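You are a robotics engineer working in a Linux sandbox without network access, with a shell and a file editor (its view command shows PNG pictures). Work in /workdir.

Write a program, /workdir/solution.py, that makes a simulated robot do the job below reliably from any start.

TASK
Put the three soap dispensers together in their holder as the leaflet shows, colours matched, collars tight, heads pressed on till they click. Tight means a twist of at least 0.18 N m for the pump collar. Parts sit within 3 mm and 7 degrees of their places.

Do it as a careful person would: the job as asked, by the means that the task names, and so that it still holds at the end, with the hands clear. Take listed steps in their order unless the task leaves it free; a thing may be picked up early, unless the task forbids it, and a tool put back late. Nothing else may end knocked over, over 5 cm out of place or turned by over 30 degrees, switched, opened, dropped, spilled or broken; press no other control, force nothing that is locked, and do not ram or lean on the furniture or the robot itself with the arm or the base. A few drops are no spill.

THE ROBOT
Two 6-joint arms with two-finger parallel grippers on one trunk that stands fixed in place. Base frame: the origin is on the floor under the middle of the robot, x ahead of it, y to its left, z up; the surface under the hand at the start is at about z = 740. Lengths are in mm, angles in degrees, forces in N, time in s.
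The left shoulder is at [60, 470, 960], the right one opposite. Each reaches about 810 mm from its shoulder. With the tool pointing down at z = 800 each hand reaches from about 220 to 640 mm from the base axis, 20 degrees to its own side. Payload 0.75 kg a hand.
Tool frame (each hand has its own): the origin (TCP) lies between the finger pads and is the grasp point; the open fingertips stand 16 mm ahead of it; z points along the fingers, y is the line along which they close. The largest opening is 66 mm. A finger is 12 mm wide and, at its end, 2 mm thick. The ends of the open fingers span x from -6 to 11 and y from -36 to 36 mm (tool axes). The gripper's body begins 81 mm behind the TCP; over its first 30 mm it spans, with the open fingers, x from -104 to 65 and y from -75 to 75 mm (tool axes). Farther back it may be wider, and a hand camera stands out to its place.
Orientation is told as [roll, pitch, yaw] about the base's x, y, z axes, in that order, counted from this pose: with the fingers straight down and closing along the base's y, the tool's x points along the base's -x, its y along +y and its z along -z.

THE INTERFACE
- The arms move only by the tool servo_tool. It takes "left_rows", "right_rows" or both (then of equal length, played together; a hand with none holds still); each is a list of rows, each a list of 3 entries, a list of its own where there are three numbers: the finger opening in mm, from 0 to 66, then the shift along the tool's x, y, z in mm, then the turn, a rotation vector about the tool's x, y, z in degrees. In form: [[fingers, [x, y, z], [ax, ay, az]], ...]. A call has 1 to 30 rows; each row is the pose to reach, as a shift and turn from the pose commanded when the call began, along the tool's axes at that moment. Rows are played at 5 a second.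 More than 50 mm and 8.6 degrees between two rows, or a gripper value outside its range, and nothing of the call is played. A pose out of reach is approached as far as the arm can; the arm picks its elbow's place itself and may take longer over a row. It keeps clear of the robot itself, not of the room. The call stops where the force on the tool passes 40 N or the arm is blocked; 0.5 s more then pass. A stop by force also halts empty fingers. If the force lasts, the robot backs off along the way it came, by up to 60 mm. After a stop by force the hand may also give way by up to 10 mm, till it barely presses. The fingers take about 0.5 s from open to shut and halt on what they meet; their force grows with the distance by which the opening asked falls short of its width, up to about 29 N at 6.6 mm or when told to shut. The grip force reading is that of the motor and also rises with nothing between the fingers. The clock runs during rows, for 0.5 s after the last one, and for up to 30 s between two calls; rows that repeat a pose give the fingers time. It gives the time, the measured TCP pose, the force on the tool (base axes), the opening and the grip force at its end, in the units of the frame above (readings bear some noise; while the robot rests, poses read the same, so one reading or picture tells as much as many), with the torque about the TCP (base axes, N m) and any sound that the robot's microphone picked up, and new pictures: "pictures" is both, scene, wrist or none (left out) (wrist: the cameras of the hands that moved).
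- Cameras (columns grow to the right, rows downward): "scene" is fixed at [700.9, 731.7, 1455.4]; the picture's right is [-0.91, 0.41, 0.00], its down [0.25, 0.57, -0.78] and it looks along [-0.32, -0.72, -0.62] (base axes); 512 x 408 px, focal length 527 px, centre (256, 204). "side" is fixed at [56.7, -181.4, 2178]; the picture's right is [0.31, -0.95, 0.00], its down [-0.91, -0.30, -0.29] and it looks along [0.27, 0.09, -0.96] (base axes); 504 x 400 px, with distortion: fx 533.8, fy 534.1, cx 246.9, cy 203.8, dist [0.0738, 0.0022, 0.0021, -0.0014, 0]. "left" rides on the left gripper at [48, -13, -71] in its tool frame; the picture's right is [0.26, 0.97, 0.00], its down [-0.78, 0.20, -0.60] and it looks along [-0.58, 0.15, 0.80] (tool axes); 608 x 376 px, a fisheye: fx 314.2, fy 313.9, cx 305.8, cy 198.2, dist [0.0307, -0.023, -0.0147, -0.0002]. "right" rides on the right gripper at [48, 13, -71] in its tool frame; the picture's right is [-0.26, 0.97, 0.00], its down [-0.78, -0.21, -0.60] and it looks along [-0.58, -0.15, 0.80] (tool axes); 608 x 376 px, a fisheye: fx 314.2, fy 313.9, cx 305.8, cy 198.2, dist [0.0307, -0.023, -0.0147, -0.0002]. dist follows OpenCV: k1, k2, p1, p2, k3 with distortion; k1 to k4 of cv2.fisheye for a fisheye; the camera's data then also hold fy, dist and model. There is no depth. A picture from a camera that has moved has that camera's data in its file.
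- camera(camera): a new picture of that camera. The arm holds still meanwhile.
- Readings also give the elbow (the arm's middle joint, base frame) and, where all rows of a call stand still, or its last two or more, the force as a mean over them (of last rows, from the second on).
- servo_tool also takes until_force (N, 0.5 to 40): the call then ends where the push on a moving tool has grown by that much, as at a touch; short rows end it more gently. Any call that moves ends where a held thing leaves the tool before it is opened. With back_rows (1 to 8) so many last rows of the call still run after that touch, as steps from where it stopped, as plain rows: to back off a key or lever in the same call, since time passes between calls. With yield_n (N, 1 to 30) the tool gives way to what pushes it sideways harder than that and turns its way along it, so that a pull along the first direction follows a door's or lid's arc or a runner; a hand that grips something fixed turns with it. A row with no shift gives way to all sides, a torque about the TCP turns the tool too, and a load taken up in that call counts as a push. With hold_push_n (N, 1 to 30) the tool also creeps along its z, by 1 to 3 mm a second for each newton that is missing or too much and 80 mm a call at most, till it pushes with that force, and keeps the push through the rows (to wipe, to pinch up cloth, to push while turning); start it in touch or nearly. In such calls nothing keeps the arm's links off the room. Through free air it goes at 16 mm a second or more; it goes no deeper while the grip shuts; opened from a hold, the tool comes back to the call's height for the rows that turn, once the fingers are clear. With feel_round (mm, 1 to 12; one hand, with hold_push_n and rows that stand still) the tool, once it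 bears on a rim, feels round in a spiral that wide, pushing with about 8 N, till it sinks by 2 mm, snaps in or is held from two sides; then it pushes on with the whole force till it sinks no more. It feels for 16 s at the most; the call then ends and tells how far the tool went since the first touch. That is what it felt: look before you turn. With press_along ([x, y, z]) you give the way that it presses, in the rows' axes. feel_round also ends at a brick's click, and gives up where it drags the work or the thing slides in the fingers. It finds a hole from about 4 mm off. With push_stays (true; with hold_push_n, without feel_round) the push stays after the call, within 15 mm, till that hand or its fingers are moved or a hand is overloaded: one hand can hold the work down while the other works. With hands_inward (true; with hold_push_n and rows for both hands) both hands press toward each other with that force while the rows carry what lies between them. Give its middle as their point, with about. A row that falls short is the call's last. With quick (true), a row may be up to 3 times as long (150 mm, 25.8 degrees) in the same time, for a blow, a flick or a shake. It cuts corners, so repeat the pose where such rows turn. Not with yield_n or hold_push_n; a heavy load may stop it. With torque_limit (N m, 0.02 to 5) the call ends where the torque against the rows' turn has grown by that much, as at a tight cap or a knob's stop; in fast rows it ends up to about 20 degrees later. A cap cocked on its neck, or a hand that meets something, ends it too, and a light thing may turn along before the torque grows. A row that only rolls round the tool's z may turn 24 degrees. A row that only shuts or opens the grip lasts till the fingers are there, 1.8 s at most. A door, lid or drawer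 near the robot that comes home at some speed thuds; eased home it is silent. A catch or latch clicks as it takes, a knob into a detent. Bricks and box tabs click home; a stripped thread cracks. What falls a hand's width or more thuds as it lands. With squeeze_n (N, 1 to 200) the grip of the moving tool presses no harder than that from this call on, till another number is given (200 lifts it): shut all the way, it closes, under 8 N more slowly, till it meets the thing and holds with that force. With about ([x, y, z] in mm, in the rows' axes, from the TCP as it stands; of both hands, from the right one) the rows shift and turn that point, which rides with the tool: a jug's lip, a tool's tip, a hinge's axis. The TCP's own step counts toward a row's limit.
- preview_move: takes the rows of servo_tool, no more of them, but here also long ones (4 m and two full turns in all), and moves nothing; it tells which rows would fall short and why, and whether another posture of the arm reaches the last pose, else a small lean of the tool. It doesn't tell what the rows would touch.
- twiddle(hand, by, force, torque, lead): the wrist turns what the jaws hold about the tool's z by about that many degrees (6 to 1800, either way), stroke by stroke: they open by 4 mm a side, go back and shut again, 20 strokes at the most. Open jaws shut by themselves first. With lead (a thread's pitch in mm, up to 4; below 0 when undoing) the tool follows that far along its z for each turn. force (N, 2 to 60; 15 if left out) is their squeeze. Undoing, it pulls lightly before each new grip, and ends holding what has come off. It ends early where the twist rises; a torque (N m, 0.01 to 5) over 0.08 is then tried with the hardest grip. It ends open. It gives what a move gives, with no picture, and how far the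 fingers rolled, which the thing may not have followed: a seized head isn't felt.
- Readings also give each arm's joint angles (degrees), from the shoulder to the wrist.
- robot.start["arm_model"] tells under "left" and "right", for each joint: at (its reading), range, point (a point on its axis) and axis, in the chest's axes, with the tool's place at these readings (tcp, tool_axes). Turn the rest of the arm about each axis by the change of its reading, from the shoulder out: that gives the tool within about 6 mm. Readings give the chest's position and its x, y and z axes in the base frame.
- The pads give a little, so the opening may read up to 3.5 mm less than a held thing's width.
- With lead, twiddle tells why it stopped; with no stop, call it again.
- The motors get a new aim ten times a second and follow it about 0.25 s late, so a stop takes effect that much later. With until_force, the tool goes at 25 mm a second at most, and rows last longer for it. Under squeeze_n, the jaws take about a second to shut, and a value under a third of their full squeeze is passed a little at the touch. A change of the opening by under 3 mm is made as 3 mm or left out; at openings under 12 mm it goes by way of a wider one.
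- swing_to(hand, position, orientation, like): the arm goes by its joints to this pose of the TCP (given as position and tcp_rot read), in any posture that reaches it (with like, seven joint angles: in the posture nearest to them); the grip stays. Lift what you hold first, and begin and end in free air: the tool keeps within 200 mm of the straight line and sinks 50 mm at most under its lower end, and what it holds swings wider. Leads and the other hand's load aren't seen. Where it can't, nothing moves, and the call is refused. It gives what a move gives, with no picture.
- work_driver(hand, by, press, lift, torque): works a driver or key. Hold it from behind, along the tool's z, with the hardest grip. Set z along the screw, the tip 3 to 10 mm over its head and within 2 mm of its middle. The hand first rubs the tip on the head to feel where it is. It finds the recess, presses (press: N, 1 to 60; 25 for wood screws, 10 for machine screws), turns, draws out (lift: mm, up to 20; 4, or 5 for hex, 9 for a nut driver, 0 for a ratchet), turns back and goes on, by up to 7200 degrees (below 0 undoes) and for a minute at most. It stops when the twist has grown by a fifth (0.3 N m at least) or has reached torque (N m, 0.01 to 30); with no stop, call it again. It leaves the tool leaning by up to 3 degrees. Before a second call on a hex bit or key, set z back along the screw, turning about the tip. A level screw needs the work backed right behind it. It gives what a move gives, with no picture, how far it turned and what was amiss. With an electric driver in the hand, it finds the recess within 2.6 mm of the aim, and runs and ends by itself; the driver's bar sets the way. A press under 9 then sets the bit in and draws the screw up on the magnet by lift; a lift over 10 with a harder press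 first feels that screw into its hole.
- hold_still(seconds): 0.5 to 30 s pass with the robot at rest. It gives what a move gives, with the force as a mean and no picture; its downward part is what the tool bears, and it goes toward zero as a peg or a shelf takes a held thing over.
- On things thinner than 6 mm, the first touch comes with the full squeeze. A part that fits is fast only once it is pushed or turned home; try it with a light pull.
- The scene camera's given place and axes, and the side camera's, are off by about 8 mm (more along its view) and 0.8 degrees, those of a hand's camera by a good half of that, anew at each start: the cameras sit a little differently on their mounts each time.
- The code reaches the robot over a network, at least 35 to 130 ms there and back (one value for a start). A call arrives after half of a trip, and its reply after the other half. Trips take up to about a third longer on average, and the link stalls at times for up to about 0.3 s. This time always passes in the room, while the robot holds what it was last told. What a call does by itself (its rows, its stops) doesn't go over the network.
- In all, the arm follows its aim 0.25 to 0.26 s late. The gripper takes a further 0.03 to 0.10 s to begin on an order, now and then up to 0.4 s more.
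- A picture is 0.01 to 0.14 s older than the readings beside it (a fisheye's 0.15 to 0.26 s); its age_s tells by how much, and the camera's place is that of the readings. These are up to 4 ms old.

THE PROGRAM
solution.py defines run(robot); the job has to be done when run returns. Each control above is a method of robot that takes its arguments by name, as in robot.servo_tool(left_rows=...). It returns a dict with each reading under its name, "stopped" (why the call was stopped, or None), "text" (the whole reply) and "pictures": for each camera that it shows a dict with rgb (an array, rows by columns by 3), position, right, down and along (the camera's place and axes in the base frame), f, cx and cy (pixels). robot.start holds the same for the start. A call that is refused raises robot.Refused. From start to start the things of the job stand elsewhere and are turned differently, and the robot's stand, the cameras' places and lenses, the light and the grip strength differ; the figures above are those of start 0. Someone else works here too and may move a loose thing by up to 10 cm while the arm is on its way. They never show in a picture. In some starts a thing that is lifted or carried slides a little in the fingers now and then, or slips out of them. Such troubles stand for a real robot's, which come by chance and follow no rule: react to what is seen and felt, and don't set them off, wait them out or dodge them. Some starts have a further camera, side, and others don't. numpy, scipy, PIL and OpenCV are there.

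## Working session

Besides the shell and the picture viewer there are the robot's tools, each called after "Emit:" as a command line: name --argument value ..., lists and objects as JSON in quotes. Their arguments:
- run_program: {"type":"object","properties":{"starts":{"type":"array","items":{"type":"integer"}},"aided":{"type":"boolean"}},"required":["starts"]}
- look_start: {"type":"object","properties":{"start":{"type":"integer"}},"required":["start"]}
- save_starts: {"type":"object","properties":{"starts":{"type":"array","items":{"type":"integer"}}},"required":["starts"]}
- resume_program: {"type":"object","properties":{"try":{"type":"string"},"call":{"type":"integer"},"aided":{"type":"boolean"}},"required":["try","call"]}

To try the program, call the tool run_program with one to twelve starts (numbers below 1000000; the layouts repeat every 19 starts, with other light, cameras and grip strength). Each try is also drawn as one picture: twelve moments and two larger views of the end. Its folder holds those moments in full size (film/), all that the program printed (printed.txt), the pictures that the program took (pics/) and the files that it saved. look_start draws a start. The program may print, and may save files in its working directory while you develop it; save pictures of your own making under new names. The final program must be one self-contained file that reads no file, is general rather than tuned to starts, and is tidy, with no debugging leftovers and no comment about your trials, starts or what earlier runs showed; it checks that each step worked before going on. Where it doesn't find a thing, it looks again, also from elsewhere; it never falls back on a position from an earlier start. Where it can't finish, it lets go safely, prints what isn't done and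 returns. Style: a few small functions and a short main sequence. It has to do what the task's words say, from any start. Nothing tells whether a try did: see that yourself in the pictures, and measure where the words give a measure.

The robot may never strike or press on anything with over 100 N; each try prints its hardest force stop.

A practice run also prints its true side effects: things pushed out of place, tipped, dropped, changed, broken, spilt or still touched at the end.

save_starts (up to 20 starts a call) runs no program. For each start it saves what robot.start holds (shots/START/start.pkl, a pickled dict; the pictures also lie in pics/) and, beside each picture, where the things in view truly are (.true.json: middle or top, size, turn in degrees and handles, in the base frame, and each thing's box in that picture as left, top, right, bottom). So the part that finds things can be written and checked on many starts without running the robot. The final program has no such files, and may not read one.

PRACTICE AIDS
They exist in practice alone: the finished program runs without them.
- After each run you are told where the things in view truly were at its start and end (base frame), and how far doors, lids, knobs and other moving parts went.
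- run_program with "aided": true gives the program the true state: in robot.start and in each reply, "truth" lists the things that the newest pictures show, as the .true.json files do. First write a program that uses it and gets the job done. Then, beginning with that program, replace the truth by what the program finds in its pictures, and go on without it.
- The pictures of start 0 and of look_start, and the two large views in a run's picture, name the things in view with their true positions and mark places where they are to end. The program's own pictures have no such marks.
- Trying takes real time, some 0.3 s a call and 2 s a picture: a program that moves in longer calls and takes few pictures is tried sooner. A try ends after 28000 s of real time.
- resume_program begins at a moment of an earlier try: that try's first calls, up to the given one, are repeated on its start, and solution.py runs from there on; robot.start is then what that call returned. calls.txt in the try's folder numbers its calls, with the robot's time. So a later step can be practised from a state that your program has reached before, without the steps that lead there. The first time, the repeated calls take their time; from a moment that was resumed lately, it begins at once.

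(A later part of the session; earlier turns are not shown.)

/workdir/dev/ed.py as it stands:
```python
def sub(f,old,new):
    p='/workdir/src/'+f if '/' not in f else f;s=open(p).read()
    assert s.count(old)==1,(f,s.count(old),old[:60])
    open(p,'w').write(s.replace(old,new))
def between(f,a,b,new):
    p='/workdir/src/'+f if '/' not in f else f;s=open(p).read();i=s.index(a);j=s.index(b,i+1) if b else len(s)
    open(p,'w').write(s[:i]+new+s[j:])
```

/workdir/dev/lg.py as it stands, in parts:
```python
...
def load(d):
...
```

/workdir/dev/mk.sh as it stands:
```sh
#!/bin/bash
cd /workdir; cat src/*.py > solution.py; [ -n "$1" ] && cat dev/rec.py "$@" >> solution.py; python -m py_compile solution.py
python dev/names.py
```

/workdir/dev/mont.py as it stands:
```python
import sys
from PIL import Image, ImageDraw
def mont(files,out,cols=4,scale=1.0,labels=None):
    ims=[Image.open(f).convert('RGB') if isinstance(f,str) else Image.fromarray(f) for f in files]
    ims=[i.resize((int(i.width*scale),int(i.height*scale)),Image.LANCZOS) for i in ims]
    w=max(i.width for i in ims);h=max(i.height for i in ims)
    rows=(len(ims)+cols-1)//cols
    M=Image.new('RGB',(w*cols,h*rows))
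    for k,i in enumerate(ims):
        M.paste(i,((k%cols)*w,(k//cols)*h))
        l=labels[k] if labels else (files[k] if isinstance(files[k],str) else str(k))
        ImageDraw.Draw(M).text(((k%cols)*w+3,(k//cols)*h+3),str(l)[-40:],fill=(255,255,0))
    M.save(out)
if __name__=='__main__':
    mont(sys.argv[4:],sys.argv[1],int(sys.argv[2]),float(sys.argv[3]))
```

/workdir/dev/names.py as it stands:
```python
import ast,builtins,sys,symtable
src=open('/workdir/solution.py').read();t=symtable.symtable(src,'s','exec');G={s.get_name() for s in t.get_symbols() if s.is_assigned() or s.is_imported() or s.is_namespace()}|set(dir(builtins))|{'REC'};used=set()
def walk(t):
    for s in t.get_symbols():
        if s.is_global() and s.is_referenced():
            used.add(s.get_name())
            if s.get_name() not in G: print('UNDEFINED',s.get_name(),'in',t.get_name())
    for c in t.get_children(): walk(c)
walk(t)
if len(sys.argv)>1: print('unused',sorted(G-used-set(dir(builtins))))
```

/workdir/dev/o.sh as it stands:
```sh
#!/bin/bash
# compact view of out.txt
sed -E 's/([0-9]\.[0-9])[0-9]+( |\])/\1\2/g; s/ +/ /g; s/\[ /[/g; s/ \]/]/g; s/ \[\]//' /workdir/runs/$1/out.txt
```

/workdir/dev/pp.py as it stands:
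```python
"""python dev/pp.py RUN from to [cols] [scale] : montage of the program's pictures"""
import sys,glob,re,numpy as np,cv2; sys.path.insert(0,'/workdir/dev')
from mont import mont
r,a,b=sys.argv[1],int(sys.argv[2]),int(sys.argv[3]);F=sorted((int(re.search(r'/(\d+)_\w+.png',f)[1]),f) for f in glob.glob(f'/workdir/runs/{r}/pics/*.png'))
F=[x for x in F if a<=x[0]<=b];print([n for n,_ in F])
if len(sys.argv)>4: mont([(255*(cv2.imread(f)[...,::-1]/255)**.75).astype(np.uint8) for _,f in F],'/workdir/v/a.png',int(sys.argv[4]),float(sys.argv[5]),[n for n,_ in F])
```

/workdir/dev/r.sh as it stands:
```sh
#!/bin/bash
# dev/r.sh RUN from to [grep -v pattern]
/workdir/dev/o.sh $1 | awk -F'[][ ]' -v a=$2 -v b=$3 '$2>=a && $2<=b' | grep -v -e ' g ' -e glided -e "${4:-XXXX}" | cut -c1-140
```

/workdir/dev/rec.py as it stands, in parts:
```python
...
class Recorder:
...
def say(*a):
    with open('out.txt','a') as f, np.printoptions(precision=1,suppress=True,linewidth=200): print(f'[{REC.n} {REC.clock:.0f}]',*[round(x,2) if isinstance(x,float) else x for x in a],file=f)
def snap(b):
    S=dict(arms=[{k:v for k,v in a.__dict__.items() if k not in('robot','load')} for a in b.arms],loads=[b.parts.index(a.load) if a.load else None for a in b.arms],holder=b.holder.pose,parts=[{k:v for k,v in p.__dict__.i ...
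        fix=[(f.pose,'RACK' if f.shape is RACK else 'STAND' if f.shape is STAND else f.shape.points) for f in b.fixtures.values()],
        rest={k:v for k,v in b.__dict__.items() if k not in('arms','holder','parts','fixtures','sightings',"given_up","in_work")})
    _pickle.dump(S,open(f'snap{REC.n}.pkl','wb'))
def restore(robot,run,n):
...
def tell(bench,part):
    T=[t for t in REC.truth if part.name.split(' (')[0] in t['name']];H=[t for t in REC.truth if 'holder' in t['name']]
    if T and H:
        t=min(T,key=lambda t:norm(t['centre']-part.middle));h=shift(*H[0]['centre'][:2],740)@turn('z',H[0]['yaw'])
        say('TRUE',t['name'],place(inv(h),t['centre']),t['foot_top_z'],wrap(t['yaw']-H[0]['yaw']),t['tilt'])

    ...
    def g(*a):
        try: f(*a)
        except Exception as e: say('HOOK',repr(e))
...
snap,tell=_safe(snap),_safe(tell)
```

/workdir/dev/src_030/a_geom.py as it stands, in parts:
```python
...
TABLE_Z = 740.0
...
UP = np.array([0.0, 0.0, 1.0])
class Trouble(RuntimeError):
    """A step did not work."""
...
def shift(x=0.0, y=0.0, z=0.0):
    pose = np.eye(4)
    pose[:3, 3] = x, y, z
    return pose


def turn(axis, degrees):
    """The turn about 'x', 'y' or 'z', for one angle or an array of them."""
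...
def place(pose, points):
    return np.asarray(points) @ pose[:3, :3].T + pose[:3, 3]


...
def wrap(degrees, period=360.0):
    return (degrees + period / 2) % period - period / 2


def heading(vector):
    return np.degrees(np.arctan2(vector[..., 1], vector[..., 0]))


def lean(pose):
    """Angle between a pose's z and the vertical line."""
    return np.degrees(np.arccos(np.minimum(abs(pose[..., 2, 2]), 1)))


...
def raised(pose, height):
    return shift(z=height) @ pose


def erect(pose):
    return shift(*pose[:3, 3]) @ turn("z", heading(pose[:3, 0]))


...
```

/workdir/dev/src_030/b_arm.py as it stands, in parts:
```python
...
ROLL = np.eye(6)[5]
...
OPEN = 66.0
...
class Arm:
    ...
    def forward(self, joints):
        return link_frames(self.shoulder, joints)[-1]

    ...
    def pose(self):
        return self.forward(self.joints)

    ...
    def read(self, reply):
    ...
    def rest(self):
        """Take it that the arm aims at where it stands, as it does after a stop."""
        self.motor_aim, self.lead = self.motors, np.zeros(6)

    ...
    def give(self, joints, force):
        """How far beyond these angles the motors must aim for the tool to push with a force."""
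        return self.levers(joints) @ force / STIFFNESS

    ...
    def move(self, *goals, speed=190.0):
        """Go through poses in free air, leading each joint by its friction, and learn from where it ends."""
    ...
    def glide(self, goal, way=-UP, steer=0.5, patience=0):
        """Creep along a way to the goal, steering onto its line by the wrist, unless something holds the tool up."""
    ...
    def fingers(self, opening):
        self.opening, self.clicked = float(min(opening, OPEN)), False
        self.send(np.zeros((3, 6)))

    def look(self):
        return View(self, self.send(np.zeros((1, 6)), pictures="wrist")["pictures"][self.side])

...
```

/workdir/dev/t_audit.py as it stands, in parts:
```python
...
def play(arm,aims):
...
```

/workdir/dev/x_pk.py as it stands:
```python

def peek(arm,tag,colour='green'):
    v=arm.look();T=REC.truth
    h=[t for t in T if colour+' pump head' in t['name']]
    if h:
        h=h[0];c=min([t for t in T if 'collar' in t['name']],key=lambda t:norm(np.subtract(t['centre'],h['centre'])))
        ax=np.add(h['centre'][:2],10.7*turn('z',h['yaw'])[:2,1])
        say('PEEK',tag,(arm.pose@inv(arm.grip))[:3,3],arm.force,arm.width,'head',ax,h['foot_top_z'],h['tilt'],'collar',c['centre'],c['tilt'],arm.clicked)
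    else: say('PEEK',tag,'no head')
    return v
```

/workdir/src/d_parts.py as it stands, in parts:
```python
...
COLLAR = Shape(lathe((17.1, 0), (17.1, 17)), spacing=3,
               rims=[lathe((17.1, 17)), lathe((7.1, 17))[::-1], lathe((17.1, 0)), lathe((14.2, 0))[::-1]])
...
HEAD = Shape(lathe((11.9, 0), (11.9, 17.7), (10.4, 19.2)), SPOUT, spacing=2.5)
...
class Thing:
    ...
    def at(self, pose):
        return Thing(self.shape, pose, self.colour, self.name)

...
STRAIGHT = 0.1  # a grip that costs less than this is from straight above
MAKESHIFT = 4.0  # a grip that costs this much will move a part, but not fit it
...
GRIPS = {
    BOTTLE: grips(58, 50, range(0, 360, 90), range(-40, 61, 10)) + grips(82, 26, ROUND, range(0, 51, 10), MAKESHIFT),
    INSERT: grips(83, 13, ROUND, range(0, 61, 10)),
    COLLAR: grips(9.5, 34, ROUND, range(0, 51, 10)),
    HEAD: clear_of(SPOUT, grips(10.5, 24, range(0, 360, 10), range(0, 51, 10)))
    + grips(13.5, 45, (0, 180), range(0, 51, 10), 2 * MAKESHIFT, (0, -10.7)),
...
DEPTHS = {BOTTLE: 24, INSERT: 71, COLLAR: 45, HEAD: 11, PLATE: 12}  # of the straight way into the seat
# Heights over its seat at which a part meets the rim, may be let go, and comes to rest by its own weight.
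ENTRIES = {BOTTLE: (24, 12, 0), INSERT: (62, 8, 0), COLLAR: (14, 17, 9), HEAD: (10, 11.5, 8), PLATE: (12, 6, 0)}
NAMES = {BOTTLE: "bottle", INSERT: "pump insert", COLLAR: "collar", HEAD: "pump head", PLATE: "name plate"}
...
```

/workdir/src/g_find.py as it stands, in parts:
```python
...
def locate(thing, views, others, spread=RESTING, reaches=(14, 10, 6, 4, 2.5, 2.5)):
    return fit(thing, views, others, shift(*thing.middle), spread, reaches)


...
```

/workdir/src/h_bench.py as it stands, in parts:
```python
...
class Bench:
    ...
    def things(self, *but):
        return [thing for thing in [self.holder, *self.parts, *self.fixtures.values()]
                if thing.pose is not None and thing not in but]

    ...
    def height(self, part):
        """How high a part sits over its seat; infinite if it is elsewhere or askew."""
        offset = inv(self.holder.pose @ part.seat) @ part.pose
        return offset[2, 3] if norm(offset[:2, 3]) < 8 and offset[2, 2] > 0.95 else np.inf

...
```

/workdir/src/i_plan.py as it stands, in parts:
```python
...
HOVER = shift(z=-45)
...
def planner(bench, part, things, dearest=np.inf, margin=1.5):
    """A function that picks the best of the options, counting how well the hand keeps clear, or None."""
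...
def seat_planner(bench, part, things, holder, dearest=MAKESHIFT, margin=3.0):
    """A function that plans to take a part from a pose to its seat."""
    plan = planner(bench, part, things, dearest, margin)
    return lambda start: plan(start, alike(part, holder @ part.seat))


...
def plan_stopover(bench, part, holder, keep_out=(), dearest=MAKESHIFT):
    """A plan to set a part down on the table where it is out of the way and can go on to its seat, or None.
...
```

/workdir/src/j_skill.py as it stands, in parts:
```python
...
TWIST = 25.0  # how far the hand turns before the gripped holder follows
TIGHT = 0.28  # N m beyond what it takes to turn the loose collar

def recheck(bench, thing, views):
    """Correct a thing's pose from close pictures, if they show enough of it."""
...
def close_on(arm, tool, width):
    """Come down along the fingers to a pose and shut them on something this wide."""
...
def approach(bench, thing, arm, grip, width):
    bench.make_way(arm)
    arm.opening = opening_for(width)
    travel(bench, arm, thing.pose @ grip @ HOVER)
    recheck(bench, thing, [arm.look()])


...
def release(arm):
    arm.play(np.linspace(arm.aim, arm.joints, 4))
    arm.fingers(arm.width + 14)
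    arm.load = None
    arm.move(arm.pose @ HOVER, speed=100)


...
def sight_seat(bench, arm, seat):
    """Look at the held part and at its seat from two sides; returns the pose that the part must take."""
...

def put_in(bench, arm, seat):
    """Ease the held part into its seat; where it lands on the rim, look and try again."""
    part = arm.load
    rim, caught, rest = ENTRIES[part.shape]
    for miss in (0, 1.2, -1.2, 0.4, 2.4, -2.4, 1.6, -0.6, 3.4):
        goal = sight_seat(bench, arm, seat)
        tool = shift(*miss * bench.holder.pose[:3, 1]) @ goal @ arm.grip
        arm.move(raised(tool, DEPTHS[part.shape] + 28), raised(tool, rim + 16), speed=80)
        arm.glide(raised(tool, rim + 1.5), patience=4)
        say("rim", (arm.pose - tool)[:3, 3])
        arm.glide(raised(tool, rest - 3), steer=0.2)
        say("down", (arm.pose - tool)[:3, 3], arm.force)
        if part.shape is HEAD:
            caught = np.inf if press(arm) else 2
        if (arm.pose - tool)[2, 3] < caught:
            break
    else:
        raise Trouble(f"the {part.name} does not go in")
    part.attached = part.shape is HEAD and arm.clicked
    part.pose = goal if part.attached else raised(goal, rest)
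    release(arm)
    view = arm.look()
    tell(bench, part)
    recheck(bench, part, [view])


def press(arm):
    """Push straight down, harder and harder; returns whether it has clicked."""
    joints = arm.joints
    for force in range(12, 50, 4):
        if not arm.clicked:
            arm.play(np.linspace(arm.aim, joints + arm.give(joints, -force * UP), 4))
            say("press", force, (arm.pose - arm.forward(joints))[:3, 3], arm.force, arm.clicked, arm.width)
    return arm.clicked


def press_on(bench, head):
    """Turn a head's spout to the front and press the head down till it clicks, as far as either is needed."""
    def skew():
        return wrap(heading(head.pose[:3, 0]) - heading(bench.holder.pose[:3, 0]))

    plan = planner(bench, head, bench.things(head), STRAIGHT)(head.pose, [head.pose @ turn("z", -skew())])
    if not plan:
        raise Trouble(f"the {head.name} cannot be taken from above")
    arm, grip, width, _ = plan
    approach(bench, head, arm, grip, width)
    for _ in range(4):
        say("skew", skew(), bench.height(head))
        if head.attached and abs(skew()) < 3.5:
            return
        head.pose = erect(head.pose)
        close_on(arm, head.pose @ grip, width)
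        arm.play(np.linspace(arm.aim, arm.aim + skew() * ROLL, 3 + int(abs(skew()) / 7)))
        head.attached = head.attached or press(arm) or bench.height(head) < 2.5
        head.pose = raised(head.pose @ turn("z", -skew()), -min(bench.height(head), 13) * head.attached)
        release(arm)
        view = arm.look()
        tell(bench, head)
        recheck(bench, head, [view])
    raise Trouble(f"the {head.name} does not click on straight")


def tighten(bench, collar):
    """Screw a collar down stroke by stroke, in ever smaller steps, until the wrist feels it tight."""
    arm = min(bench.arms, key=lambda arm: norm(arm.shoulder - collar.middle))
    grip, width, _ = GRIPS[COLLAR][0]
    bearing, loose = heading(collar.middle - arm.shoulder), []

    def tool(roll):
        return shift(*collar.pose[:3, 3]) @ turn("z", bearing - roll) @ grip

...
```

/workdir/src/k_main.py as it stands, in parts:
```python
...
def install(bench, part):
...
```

View /workdir/v/a.png

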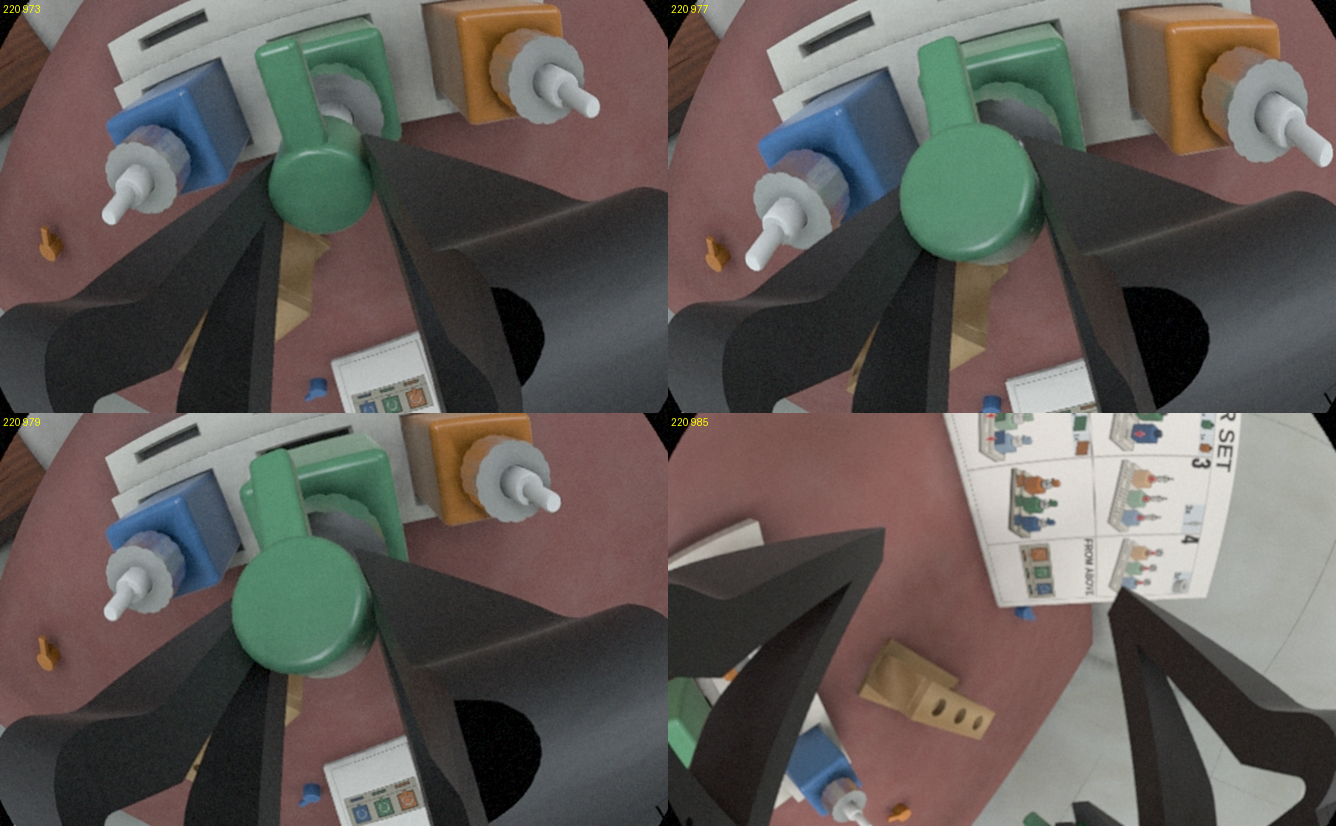

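```bash
cd /workdir && cat > dev/x_p2.py <<'E'

def trials(b,arm,offs,colour):
    part=arm.load;c=b.part(COLLAR,colour)
    for off in offs:
        goal=sight_seat(b,arm,part.seat);tool=shift(*off)@goal@arm.grip
        arm.move(raised(tool, 39), raised(tool, 26), speed=80)
        arm.glide(raised(tool, 11.5), patience=4)
        rim=(arm.pose@inv(arm.grip)-goal)[:3,3]
        v=peek(arm,'rim',colour);p,s=locate(c,[v],b.things(c,part));vis=(arm.pose@inv(arm.grip))[:2,3]-place(p,[0,0,17])[:2]
        arm.glide(raised(tool, 5), steer=0.2)
        dn=(arm.pose@inv(arm.grip)-goal)[:3,3];joints=arm.joints;zs=[]
        for force in (12,16,20):
            arm.play(np.linspace(arm.aim, joints + arm.give(joints, -force * UP), 4));zs.append((arm.pose-tool)[2,3])
        say('TRIAL',np.array(off),'rim',rim,'vis',vis,s,'dn',dn,np.array(zs),arm.force[2],arm.clicked)
        peek(arm,'pressed',colour)
        if arm.clicked: return
def run(robot):
    robot=Recorder(robot);b=restore(robot,'035_start220',898)
    for a in b.arms: a.read(robot.start);a.rest()
    arm,left=b.arms;arm.motor_aim=arm.motors+arm.give(arm.joints,-11*UP)
    P=arm.pose
    for d in (25,40,30,45,30): arm.move(raised(P,d)@shift(d-35,d-35),speed=50)
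    offs=[(0,0),(0,0)]+[r*turn('z',a)[:2,0] for r in (1.5,2.7) for a in range(0,360,45)]+[(4,0),(0,4),(-4,0),(0,-4),(0,0)]
    trials(b,arm,offs,'green')
E
dev/mk.sh dev/x_pk.py dev/x_p2.py
```

```text
(no output)
```

Emit:
resume_program --try "035_start220" --call 898 --aided true

```text
start 220: the program crashed; ended at 1516 s after 34 calls; force stops 0; side effects: ds head rinse is still touched; picture: runs/039_start220/film.png
truly, at the start (base frame, mm): cream holder middle [509.0, 85.0, 757.0], turned -112.0 degrees; orange bottle middle [426.0, 293.0, 785.0], turned -143.0 degrees; pump insert middle [466.0, -143.0, 803.0], turned 106.0 degrees; orange name plate middle [298.0, 131.0, 761.0], turned -99.0 degrees; green bottle middle [507.0, 383.0, 785.0], turned 62.0 degrees; pump insert middle [479.0, -186.0, 803.0], turned 106.0 degrees; green name plate middle [319.0, 261.0, 761.0], turned -99.0 degrees; blue bottle middle [298.0, 455.0, 785.0], turned -12.0 degrees; pump insert middle [491.0, -230.0, 803.0], turned 106.0 degrees; blue name plate middle [308.0, 196.0, 761.0], turned -99.0 degrees; pump collar middle [347.0, -274.0, 748.0], turned -29.0 degrees; orange pump head middle [278.0, -259.0, 749.0], turned -154.0 degrees; pump collar middle [271.0, -161.0, 748.0], turned 21.0 degrees; green pump head middle [369.0, -177.0, 749.0], turned -123.0 degrees; pump collar middle [577.0, -169.0, 748.0], turned 28.0 degrees; blue pump head middle [690.0, -285.0, 749.0], turned 24.0 degrees
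truly, at the end (base frame, mm): cream holder middle [363.0, -19.0, 757.0], turned -111.0 degrees; orange bottle middle [405.0, 51.0, 795.0], turned -111.0 degrees; pump insert middle [406.0, 51.0, 821.0], turned 130.0 degrees; orange name plate middle [298.0, 131.0, 761.0], turned -99.0 degrees; green bottle middle [368.0, -46.0, 827.0], turned 68.0 degrees; pump insert middle [367.0, -47.0, 853.0], turned 133.0 degrees; green name plate middle [319.0, 261.0, 761.0], turned -99.0 degrees; blue bottle middle [347.0, -99.0, 795.0], turned 159.0 degrees; pump insert middle [347.0, -98.0, 821.0], turned 132.0 degrees; blue name plate middle [308.0, 196.0, 761.0], turned -99.0 degrees; pump collar middle [347.0, -99.0, 837.0], turned -8.0 degrees; orange pump head middle [317.0, -343.0, 749.0], turned -151.0 degrees; pump collar middle [367.0, -47.0, 869.0], turned -8.0 degrees; green pump head middle [357.0, -44.0, 909.0], turned -112.0 degrees; pump collar middle [405.0, 51.0, 837.0], turned -31.0 degrees; blue pump head middle [690.0, -285.0, 749.0], turned 24.0 degrees
Traceback (most recent call last):
  File "solution.py", line 1726, in run
    trials(b,arm,offs,'green')
    ~~~~~~^^^^^^^^^^^^^^^^^^^^
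  File "solution.py", line 1707, in trials
    goal=sight_seat(b,arm,part.seat);tool=shift(*off)@goal@arm.grip
  File "solution.py", line 1377, in sight_seat
    recheck(bench, bearer, views)
    ~~~~~~~^^^^^^^^^^^^^^^^^^^^^^
  File "solution.py", line 1287, in recheck
    raise Trouble(f"the {thing.name} is not where it should be")
<run_path>.Trouble: the collar (green) is not where it should be
```

```bash
cd /workdir && R=$(ls runs | tail -1); dev/o.sh $R | grep -E 'TRIAL|PEEK pressed' | sed -E 's/^\[[0-9 ]+\] //; s/PEEK pressed.* head/   /' | paste - - | cut -c1-220
```

```text
TRIAL [0 0] rim [-0.2 0.4 11.6] vis [-0.5 0.6] 1.0 dn [0.3 1. 5.4] [4.8 4.7 3.9] 16.1 False	    [375.9 -24.] [866.0, 886.0] 1 collar [376.0, -24.0, 837.0] 0 False
```

```bash
cd /workdir && cp -r src dev/src_035 && cat > /tmp/e.py <<'E'
exec(open('/workdir/dev/ed.py').read())
f='src/j_skill.py'
s=open(f).read()
a=s.index('def put_in(');b=s.index('def tighten(')
s=s[:a]+'''def put_in(bench, arm, seat):
    """Ease the held part into its seat; where it lands on the rim, look and try again a little aside."""
    part = arm.load
    rim, caught, rest = ENTRIES[part.shape]
    for aside in ASIDES:
        goal = sight_seat(bench, arm, seat)
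        tool = shift(*bench.holder.pose[:3, :2] @ aside) @ goal @ arm.grip
        arm.move(raised(tool, DEPTHS[part.shape] + 28), raised(tool, rim + 16), speed=80)
        arm.glide(raised(tool, rim + 1.5), patience=4)
        say("rim", (arm.pose - tool)[:3, 3])
        arm.glide(raised(tool, rest - 3), steer=0.2)
        say("down", (arm.pose - tool)[:3, 3], arm.force)
        if part.shape is HEAD:
            press(arm, 20)
        if (arm.pose - tool)[2, 3] < caught or part.shape is HEAD and bottle_follows(bench, arm):
            break
    else:
        raise Trouble(f"the {part.name} does not go in")
    part.attached = part.shape is HEAD and press(arm, 32, tool[2, 3])
    part.pose = goal if part.attached else raised(goal, rest)
    release(arm)
    view = arm.look()
    tell(bench, part)
    recheck(bench, part, [view])


def press(arm, hardest, floor=TABLE_Z):
    """Push straight down, harder and harder, but no deeper than a level; returns whether it has clicked."""
    joints = arm.joints
    for force in range(12, hardest + 1, 4):
        if not arm.clicked and arm.pose[2, 3] > floor:
            arm.play(np.linspace(arm.aim, joints + arm.give(joints, -force * UP), 4))
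            say("press", force, (arm.pose - arm.forward(joints))[:3, 3], arm.force, arm.clicked, arm.width)
    return arm.clicked


def bottle_follows(bench, arm):
    """Try by a light pull whether the held head has taken the stem; if it has, go down again."""
    collar, start = bench.part(COLLAR, arm.load.bay), arm.pose
    arm.move(raised(start, 14), speed=50)
    views, others = [arm.look()], bench.things(collar, arm.load)
    stayed, followed = [locate(collar.at(pose), views, others, (1.5, 1.5, 0.7, 0.3, 0.3, 1), (6, 4, 2.5, 2.5))[1]
                        for pose in (collar.pose, arm.pose @ inv(start) @ collar.pose)]
    say("PULL", (arm.pose - start)[:3, 3], stayed, followed)
    if followed > stayed:
        arm.glide(start)
    return followed > stayed


def push_home(bench, arm, head, grip):
    """Press on a head's top with the shut fingers till it clicks."""
    tool, height = raised(erect(head.pose) @ grip, 14.3), bench.height(head)
    arm.fingers(0)
    arm.move(raised(tool, 16), speed=80)
    arm.glide(raised(tool, -2))
    head.attached = press(arm, 44, tool[2, 3] - height - 4) or (arm.pose - tool)[2, 3] + height < 1.5
    say("PUSH", height, (arm.pose - tool)[:3, 3], arm.clicked, head.attached)
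    head.pose = raised(erect(head.pose), -height * head.attached)
    arm.play(np.linspace(arm.aim, arm.joints, 4))
    arm.move(head.pose @ grip @ HOVER, speed=80)
    arm.fingers(OPEN)


def press_on(bench, head):
    """Press a head down till it clicks and turn its spout to the front, as far as either is needed."""
    def skew():
        return wrap(heading(head.pose[:3, 0]) - heading(bench.holder.pose[:3, 0]))

    pose = erect(head.pose)
    plan = planner(bench, head, bench.things(head), STRAIGHT)(pose, [pose @ turn("z", -skew())])
    if not plan:
        raise Trouble(f"the {head.name} cannot be taken from above")
    arm, grip, width, _ = plan
    approach(bench, head, arm, inv(head.pose) @ pose @ grip, width)
    for _ in range(5):
        say("skew", skew(), bench.height(head))
        if not head.attached:
            push_home(bench, arm, head, grip)
        elif abs(skew()) < 3.5:
            return
        else:
            close_on(arm, erect(head.pose) @ grip, width)
            arm.play(np.linspace(arm.aim, arm.aim + skew() * ROLL, 3 + int(abs(skew()) / 7)))
            head.pose = erect(head.pose) @ turn("z", -skew())
            release(arm)
        view = arm.look()
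        tell(bench, head)
        recheck(bench, head, [view])
    raise Trouble(f"the {head.name} does not click on straight")


'''+s[b:]
open(f,'w').write(s)
sub(f,'TIGHT = 0.28','ASIDES = [(0, 0), (0, 1.2), (0, -1.2), (1.2, 0.4), (-1.2, -0.4), (0, 2.4), (0, -2.4), (-0.8, 1.6), (0.8, -0.8), (0, 3.4)]\nTIGHT = 0.28')
sub('src/d_parts.py','HEAD: (10, 11.5, 8)','HEAD: (10, 6.5, 8)')
sub('src/h_bench.py','''        return offset[2, 3] if norm(offset[:2, 3]) < 8 and offset[2, 2] > 0.95 else np.inf''','''        straight = offset[2, 2] > (0.72 if part.shape is HEAD else 0.95)  # a crooked head may be jammed on its stem
        return offset[2, 3] if straight and norm(offset[:2, 3]) < 8 else np.inf''')
E
cat dev/ed.py; python /tmp/e.py; cat > dev/x_p3.py <<'E'

_bf=bottle_follows
def bottle_follows(b,arm):
    peek(arm,'before pull',arm.load.bay);r=_bf(b,arm);say('FOLLOWS',r,[t['centre'] for t in REC.truth if 'collar' in t['name']]);return r
def run(robot):
    global ASIDES
    robot=Recorder(robot);b=restore(robot,'035_start220',898)
    for a in b.arms: a.read(robot.start);a.rest()
    arm,left=b.arms;arm.motor_aim=arm.motors+arm.give(arm.joints,-11*UP)
    P=arm.pose;h=arm.load
    for d in (25,40,30,45,30): arm.move(raised(P,d)@shift(d-35,d-35),speed=50)
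    ASIDES=[r*turn('z',a+r*50)[:2,0] for r in (5,3.8,3.2,2.7,2.2,1.7) for a in range(0,360,90)]
    ENTRIES[HEAD]=(10,-5,8)
    _press=press
    globals()['press']=lambda arm,hardest,floor=740:_press(arm,20 if hardest==32 else hardest,floor)
    put_in(b,arm,h.seat);install(b,h)
E
dev/mk.sh dev/x_pk.py dev/x_p3.py
```

```text
def sub(f,old,new):
    p='/workdir/src/'+f if '/' not in f else f;s=open(p).read()
    assert s.count(old)==1,(f,s.count(old),old[:60])
    open(p,'w').write(s.replace(old,new))
def between(f,a,b,new):
    p='/workdir/src/'+f if '/' not in f else f;s=open(p).read();i=s.index(a);j=s.index(b,i+1) if b else len(s)
    open(p,'w').write(s[:i]+new+s[j:])
```

Emit:
resume_program --try "035_start220" --call 898 --aided true

```text
start 220: the program ran to its end; ended at 1929 s after 366 calls; force stops 0; side effects: none; picture: runs/040_start220/film.png
truly, at the start (base frame, mm): cream holder middle [509.0, 85.0, 757.0], turned -112.0 degrees; orange bottle middle [426.0, 293.0, 785.0], turned -143.0 degrees; pump insert middle [466.0, -143.0, 803.0], turned 106.0 degrees; orange name plate middle [298.0, 131.0, 761.0], turned -99.0 degrees; green bottle middle [507.0, 383.0, 785.0], turned 62.0 degrees; pump insert middle [479.0, -186.0, 803.0], turned 106.0 degrees; green name plate middle [319.0, 261.0, 761.0], turned -99.0 degrees; blue bottle middle [298.0, 455.0, 785.0], turned -12.0 degrees; pump insert middle [491.0, -230.0, 803.0], turned 106.0 degrees; blue name plate middle [308.0, 196.0, 761.0], turned -99.0 degrees; pump collar middle [347.0, -274.0, 748.0], turned -29.0 degrees; orange pump head middle [278.0, -259.0, 749.0], turned -154.0 degrees; pump collar middle [271.0, -161.0, 748.0], turned 21.0 degrees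; green pump head middle [369.0, -177.0, 749.0], turned -123.0 degrees; pump collar middle [577.0, -169.0, 748.0], turned 28.0 degrees; blue pump head middle [690.0, -285.0, 749.0], turned 24.0 degrees
truly, at the end (base frame, mm): cream holder middle [363.0, -19.0, 757.0], turned -111.0 degrees; orange bottle middle [405.0, 51.0, 795.0], turned -111.0 degrees; pump insert middle [406.0, 51.0, 821.0], turned 130.0 degrees; orange name plate middle [298.0, 131.0, 761.0], turned -99.0 degrees; green bottle middle [376.0, -25.0, 795.0], turned 69.0 degrees; green name plate middle [319.0, 261.0, 761.0], turned -99.0 degrees; blue bottle middle [347.0, -99.0, 795.0], turned 159.0 degrees; pump insert middle [347.0, -98.0, 821.0], turned 132.0 degrees; blue name plate middle [308.0, 196.0, 761.0], turned -99.0 degrees; pump collar middle [347.0, -99.0, 837.0], turned -8.0 degrees; orange pump head middle [317.0, -343.0, 749.0], turned -151.0 degrees; pump collar middle [376.0, -25.0, 837.0], turned -7.0 degrees; green pump head middle [366.0, -21.0, 873.0], turned -112.0 degrees; pump collar middle [405.0, 51.0, 837.0], turned -30.0 degrees; blue pump head middle [690.0, -285.0, 749.0], turned 24.0 degrees; pump stand middle [477.0, -191.0, 781.0], turned -75.0 degrees
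```

```bash
cd /workdir && R=$(ls runs | tail -1); dev/o.sh $R | grep -E 'PULL|PEEK|FOLLOWS|PUSH|TRUE|skew|press (2[4-9]|[34])|rim' | sed -E 's/^\[[0-9 ]+\] //; s/\[\[[^]]*\], //; s/, \[[^]]*\]\]//' | cut -c1-150
```

```text
rim [-0.5 -1. 9.3]
PEEK before pull [374.3 -19.8 871.2] [-2.3 -3.7 14.3] 22.3 head [371.9 -21.] [872.0, 891.0] 0 collar [376.0, -24.0, 837.0] 0 False
PULL [-0.2 0.4 11.4] 0.9 0.8
FOLLOWS False [376.0, -24.0, 837.0]
rim [-0.3 -0.1 12.]
PEEK before pull [374.9 -26.6 871.2] [-2.4 -4.4 16.3] 22.3 head [372.9 -28.] [872.0, 891.0] 1 collar [376.0, -24.0, 837.0] 0 False
PULL [-1.1 0.4 10.8] 0.8 0.83
FOLLOWS False [376.0, -24.0, 837.0]
rim [0.2 0.2 9.4]
PEEK before pull [381.9 -26.7 871.3] [-1.7 -2.4 17.4] 22.3 head [379.9 -28.] [871.0, 893.0] 3 collar [376.0, -23.0, 837.0] 0 False
PULL [1.3 -0.1 11.4] 1.0 0.39
FOLLOWS False [376.0, -24.0, 837.0]
rim [0.3 0. 10.1]
PEEK before pull [381.8 -19. 871.] [-3.4 -5. 16.2] 22.3 head [379.9 -20.] [871.0, 892.0] 2 collar [376.0, -24.0, 837.0] 0 False
PULL [0.6 0.6 12.7] 0.8 0.56
FOLLOWS False [376.0, -24.0, 837.0]
rim [0.6 -0.9 9.5]
PEEK before pull [380.9 -17.7 871.3] [4.2 4.4 16.2] 22.3 head [378.9 -19.] [872.0, 892.0] 1 collar [376.0, -24.0, 837.0] 0 False
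PULL [-0.3 0.1 13.] 0.8 0.58
FOLLOWS False [376.0, -24.0, 837.0]
rim [-0.4 0.2 11.4]
PEEK before pull [374.3 -21.5 871.6] [-1.9 -3.2 15.8] 22.3 head [371.9 -23.] [872.0, 892.0] 1 collar [376.0, -24.0, 837.0] 0 False
PULL [-1.4 -0.6 8.] 0.9 0.7
FOLLOWS False [376.0, -24.0, 837.0]
rim [-0.2 -0.5 9.3]
PEEK before pull [377.3 -26.6 871.3] [-0.3 -0.7 16.5] 22.3 head [374.9 -28.] [871.0, 892.0] 1 collar [376.0, -24.0, 837.0] 0 False
PULL [-0.8 -1.2 7.7] 0.8 0.84
FOLLOWS False [376.0, -24.0, 837.0]
rim [-1. -0. 12.1]
PEEK before pull [381.3 -23.1 871.3] [4. 4.2 17.2] 22.3 head [378.9 -24.] [871.0, 892.0] 2 collar [376.0, -24.0, 837.0] 0 False
PULL [-2. -2. 7.6] 1.0 1.0
FOLLOWS False [376.0, -24.0, 837.0]
rim [-1. -0.1 10.]
PEEK before pull [379.3 -20.6 871.2] [4.2 4.9 18.5] 22.3 head [376.9 -22.] [872.0, 892.0] 2 collar [376.0, -24.0, 837.0] 0 False
PULL [-0.8 -1.2 6.7] 0.9 0.78
FOLLOWS False [376.0, -24.0, 837.0]
rim [0.3 1.2 9.4]
PEEK before pull [375.5 -20.4 871.5] [-0.9 0.4 15.9] 22.3 head [372.9 -21.] [872.0, 892.0] 1 collar [376.0, -24.0, 837.0] 0 False
PULL [-0.2 0. 10.1] 0.9 0.7
FOLLOWS False [376.0, -24.0, 837.0]
rim [-0.2 0.1 10.8]
PEEK before pull [376.4 -24.6 871.4] [1.8 2.5 16.6] 22.3 head [373.9 -26.] [872.0, 892.0] 1 collar [376.0, -24.0, 837.0] 0 False
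PULL [-0.5 -1.1 8.9] 1.0 0.88
FOLLOWS False [376.0, -24.0, 837.0]
rim [-0.5 -0.4 9.1]
PEEK before pull [380.2 -25.1 871.1] [1.1 1. 16.9] 22.3 head [377.9 -26.] [871.0, 892.0] 2 collar [376.0, -23.0, 837.0] 0 False
PULL [-1.1 0.7 9.1] 0.9 0.84
FOLLOWS False [376.0, -24.0, 837.0]
rim [-0.5 -0.3 8.8]
PEEK before pull [379. -21.5 866.3] [-1.6 -0.9 15.7] 22.3 head [376.9 -23.] [867.0, 887.0] 1 collar [376.0, -23.0, 837.0] 1 False
PULL [-1.9 -1.4 6.9] 0.6 0.9
FOLLOWS True [377.0, -23.0, 837.0]
TRUE green pump head [0.8 3.5 136.] [866.0, 886.0] -1.0 1
skew -0.9 3.46
press 24 [0.3 -2.1 -2.7] [3. 3. 18.2] False 0.0
press 28 [0. -2.3 -4.5] [-3.1 -4.9 18.9] True 0.0
PUSH 3.4 [0.4 -2.1 -4.2] True True
TRUE green pump head [0.8 3.5 133.] [860.0, 885.0] -1.0 8
skew -0.5 -0.44
```

```bash
cd /workdir && grep "TRUE.*head" runs/0[0-3]*/out.txt | python -c "
import sys,re,collections
C=collections.Counter()
for l in sys.stdin:
    x=[float(v) for v in re.findall(r'-?\d+\.?\d*',l.split('head')[1])]
    if 125<x[2]<135:
        C[x[-1]]+=1
        if x[-1]>2: print(l.strip())
print(sorted(C.items()))
"; grep -E -A3 '^\[(88[6-9]|89[0-9]) ' runs/034_start103/out.txt | grep -E 'TRUE|press' | cut -c1-120; dev/r.sh 040_start220 1235 1270; python dev/pp.py 040_start220 1300 2000 3 0.8
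```

```text
runs/018_start0/out.txt:[741 1245] TRUE orange pump head [-80.4   4.4 132. ] [861.0, 883.0] 1.0 3
runs/018_start0/out.txt:[782 1312] TRUE green pump head [  1.    2.7 133. ] [861.0, 885.0] 4.0 6
runs/018_start16/out.txt:[829 1459] TRUE orange pump head [-78.7   4.2 131. ] [858.0, 883.0] 4.0 7
runs/018_start5/out.txt:[753 1197] TRUE green pump head [  0.4   1.4 131. ] [860.0, 882.0] 2.0 4
runs/021_start12/out.txt:[794 1240] TRUE green pump head [ -2.1   3.  133. ] [861.0, 886.0] -4.0 8
runs/021_start12/out.txt:[831 1294] TRUE blue pump head [ 79.    2.4 131. ] [859.0, 883.0] -1.0 7
runs/021_start14/out.txt:[899 1396] TRUE green pump head [ -1.4   3.3 132. ] [861.0, 884.0] -2.0 4
runs/021_start14/out.txt:[962 1492] TRUE blue pump head [ 79.8   3.2 133. ] [861.0, 885.0] 1.0 7
runs/023_start13/out.txt:[865 1616] TRUE orange pump head [-79.9   4.8 132. ] [861.0, 882.0] 1.0 3
runs/023_start15/out.txt:[1014 1673] TRUE green pump head [ -0.9   3.  131. ] [860.0, 882.0] 1.0 5
runs/023_start17/out.txt:[1008 1653] TRUE blue pump head [ 80.6   1.9 132. ] [861.0, 882.0] -1.0 3
runs/023_start9/out.txt:[874 1392] TRUE orange pump head [-80.2   3.2 131. ] [860.0, 882.0] 1.0 4
runs/023_start9/out.txt:[909 1448] TRUE orange pump head [-80.2   3.2 131. ] [861.0, 882.0] 0.0 3
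runs/024_start19/out.txt:[934 1413] TRUE green pump head [  9.9   3.2 128. ] [841.0, 896.0] 37.0 59
runs/024_start31/out.txt:[967 1492] TRUE orange pump head [-80.    2.3 131. ] [860.0, 882.0] 2.0 3
runs/024_start33/out.txt:[930 1466] TRUE blue pump head [ 80.1   2.6 132. ] [861.0, 883.0] 2.0 3
runs/026_start27/out.txt:[813 1273] TRUE orange pump head [-80.2   3.2 131. ] [860.0, 882.0] 0.0 4
runs/026_start56/out.txt:[958 1487] TRUE blue pump head [ 81.5   4.2 132. ] [861.0, 883.0] 6.0 3
runs/026_start56/out.txt:[972 1506] TRUE blue pump head [ 80.5   4.  132. ] [861.0, 883.0] 1.0 3
runs/030_start103/out.txt:[1706 3048] TRUE blue pump head [ 80.    2.8 131. ] [860.0, 882.0] 0.0 3
[(0.0, 41), (1.0, 101), (2.0, 46), (3.0, 9), (4.0, 4), (5.0, 1), (6.0, 1), (7.0, 3), (8.0, 1), (59.0, 1)]
[887 1447] press 12 [-1.8 -0.7 -1.5] [-1.3 -2.   9.5] False 22.8
[888 1449] press 16 [-1.7 -1.3 -2.4] [-1.   0.5 12.1] False 22.8
[889 1450] press 20 [-1.7 -1.9 -3.4] [ 0.3 -1.8 15.6] False 22.8
[890 1451] press 24 [-1.9 -2.1 -4. ] [ 1.3  0.6 17.5] False 22.8
[891 1453] press 28 [-2.2 -2.2 -5.5] [ 0.1 -1.  19.6] False 23.0
[892 1454] press 32 [ -4.7  -4.  -16.2] [ 4.2  5.  18. ] True 21.6
[896 1460] TRUE green pump head [  2.9   3.1 132. ] [862.0, 882.0] 18.0 1
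[1238 1895] TRUE green pump head [0.8 3.5 136.] [866.0, 886.0] -1.0 1
[1238 1895] track pump head (green) 0 0 0 0.6 0.9
[1238 1895] recheck pump head (green) [0.9 0.1 -4.5 0. -0. 0.]
[1238 1895] INSTALL pump head (green)
[1240 1899] track pump head (green) 0 0 0 0.9 0.95
[1240 1899] recheck pump head (green) [0.1 0.8 -0. 0. 0. -0.9]
[1240 1899] skew -0.9 3.46
[1256 1917] press 12 [-0.5 -0.3 -0.2] [-2.8 -2.6 8.3] False 0.0
[1257 1919] press 16 [-0.5 -0.3 -0.2] [-0.6 -0.1 12.2] False 0.0
[1258 1920] press 20 [-0.5 -0.4 -0.3] [1. 0.1 17.6] False 0.0
[1259 1922] press 24 [0.3 -2.1 -2.7] [3. 3. 18.2] False 0.0
[1260 1923] press 28 [0. -2.3 -4.5] [-3.1 -4.9 18.9] True 0.0
[1260 1923] PUSH 3.4 [0.4 -2.1 -4.2] True True
[1264 1929] TRUE green pump head [0.8 3.5 133.] [860.0, 885.0] -1.0 8
[1264 1929] track pump head (green) 0 0 0 0.7 0.85
[1264 1929] recheck pump head (green) [0.7 0.3 -0.4 -0. 0. 0.4]
[1264 1929] skew -0.5 -0.44
[1305, 1307, 1332]
```

View /workdir/v/a.png

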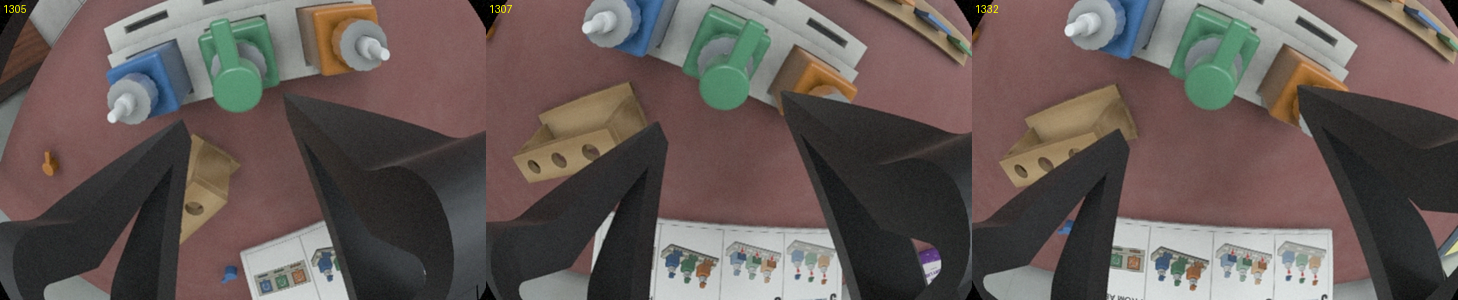

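```bash
cd /workdir && cat > /tmp/e.py <<'E'
exec(open('/workdir/dev/ed.py').read())
f='j_skill.py'
old=open('/workdir/dev/src_035/j_skill.py').read()
between(f,'def press(arm','def bottle_follows','''def press(arm, hardest=48):
    """Push straight down, harder and harder; returns whether it has clicked."""
    joints = arm.joints
    for force in range(12, hardest + 1, 4):
        if not arm.clicked:
            arm.play(np.linspace(arm.aim, joints + arm.give(joints, -force * UP), 4))
            say("press", force, (arm.pose - arm.forward(joints))[:3, 3], arm.force, arm.clicked, arm.width)
    return arm.clicked


''')
between(f,'def push_home','def tighten(',old[old.index('def press_on'):old.index('def tighten(')])
sub(f,'press(arm, 32, tool[2, 3])','press(arm)')
sub(f,'''    plan = planner(bench, head, bench.things(head), STRAIGHT)(head.pose, [head.pose @ turn("z", -skew())])''','''    pose = erect(head.pose)
    plan = planner(bench, head, bench.things(head), STRAIGHT)(pose, [pose @ turn("z", -skew())])''')
sub(f,'approach(bench, head, arm, grip, width)','approach(bench, head, arm, inv(head.pose) @ pose @ grip, width)')
sub(f,'raised(start, 14)','raised(start, 21)')
sub(f,'''            press(arm, 20)
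''','''            press(arm, 20)  # any harder, a head that stands on the stem's tip would tilt and jam
''')
E
python /tmp/e.py; cat > dev/x_miss.py <<'E'

_bf,_put,_as=bottle_follows,put_in,ASIDES
_rng=np.random.default_rng()
def bottle_follows(b,arm):
    snap(b);peek(arm,'before pull',arm.load.bay);say('HEIGHT',(arm.pose@inv(arm.grip))[2,3]-862);return _bf(b,arm)
def put_in(b,arm,seat):
    global ASIDES
    ASIDES=[r*turn('z',_rng.uniform(0,360))[:2,0] for r in (4,3.5,3)]+_as if arm.load.shape is HEAD else _as
    _put(b,arm,seat)
ENTRIES[HEAD]=(10,2.5,8)
_plan_move=plan_move
def plan_move(bench,part):
    if part.shape is HEAD and not part.mishaps and part.bay=='blue':
        keep=GRIPS[HEAD];GRIPS[HEAD]=[g for g in keep if lean(g[0])>29]
        plan=seat_planner(bench,part,bench.things(part),bench.holder.pose,MAKESHIFT,2.0)(part.pose) or plan_stopover(bench,part,bench.holder.pose)
        GRIPS[HEAD]=keep
        if plan: return plan
    return _plan_move(bench,part)
E
dev/mk.sh dev/x_pk.py dev/x_miss.py; grep -n "Recorder" src/*.py
```

```text
src/k_main.py:110:    robot = Recorder(robot)
```

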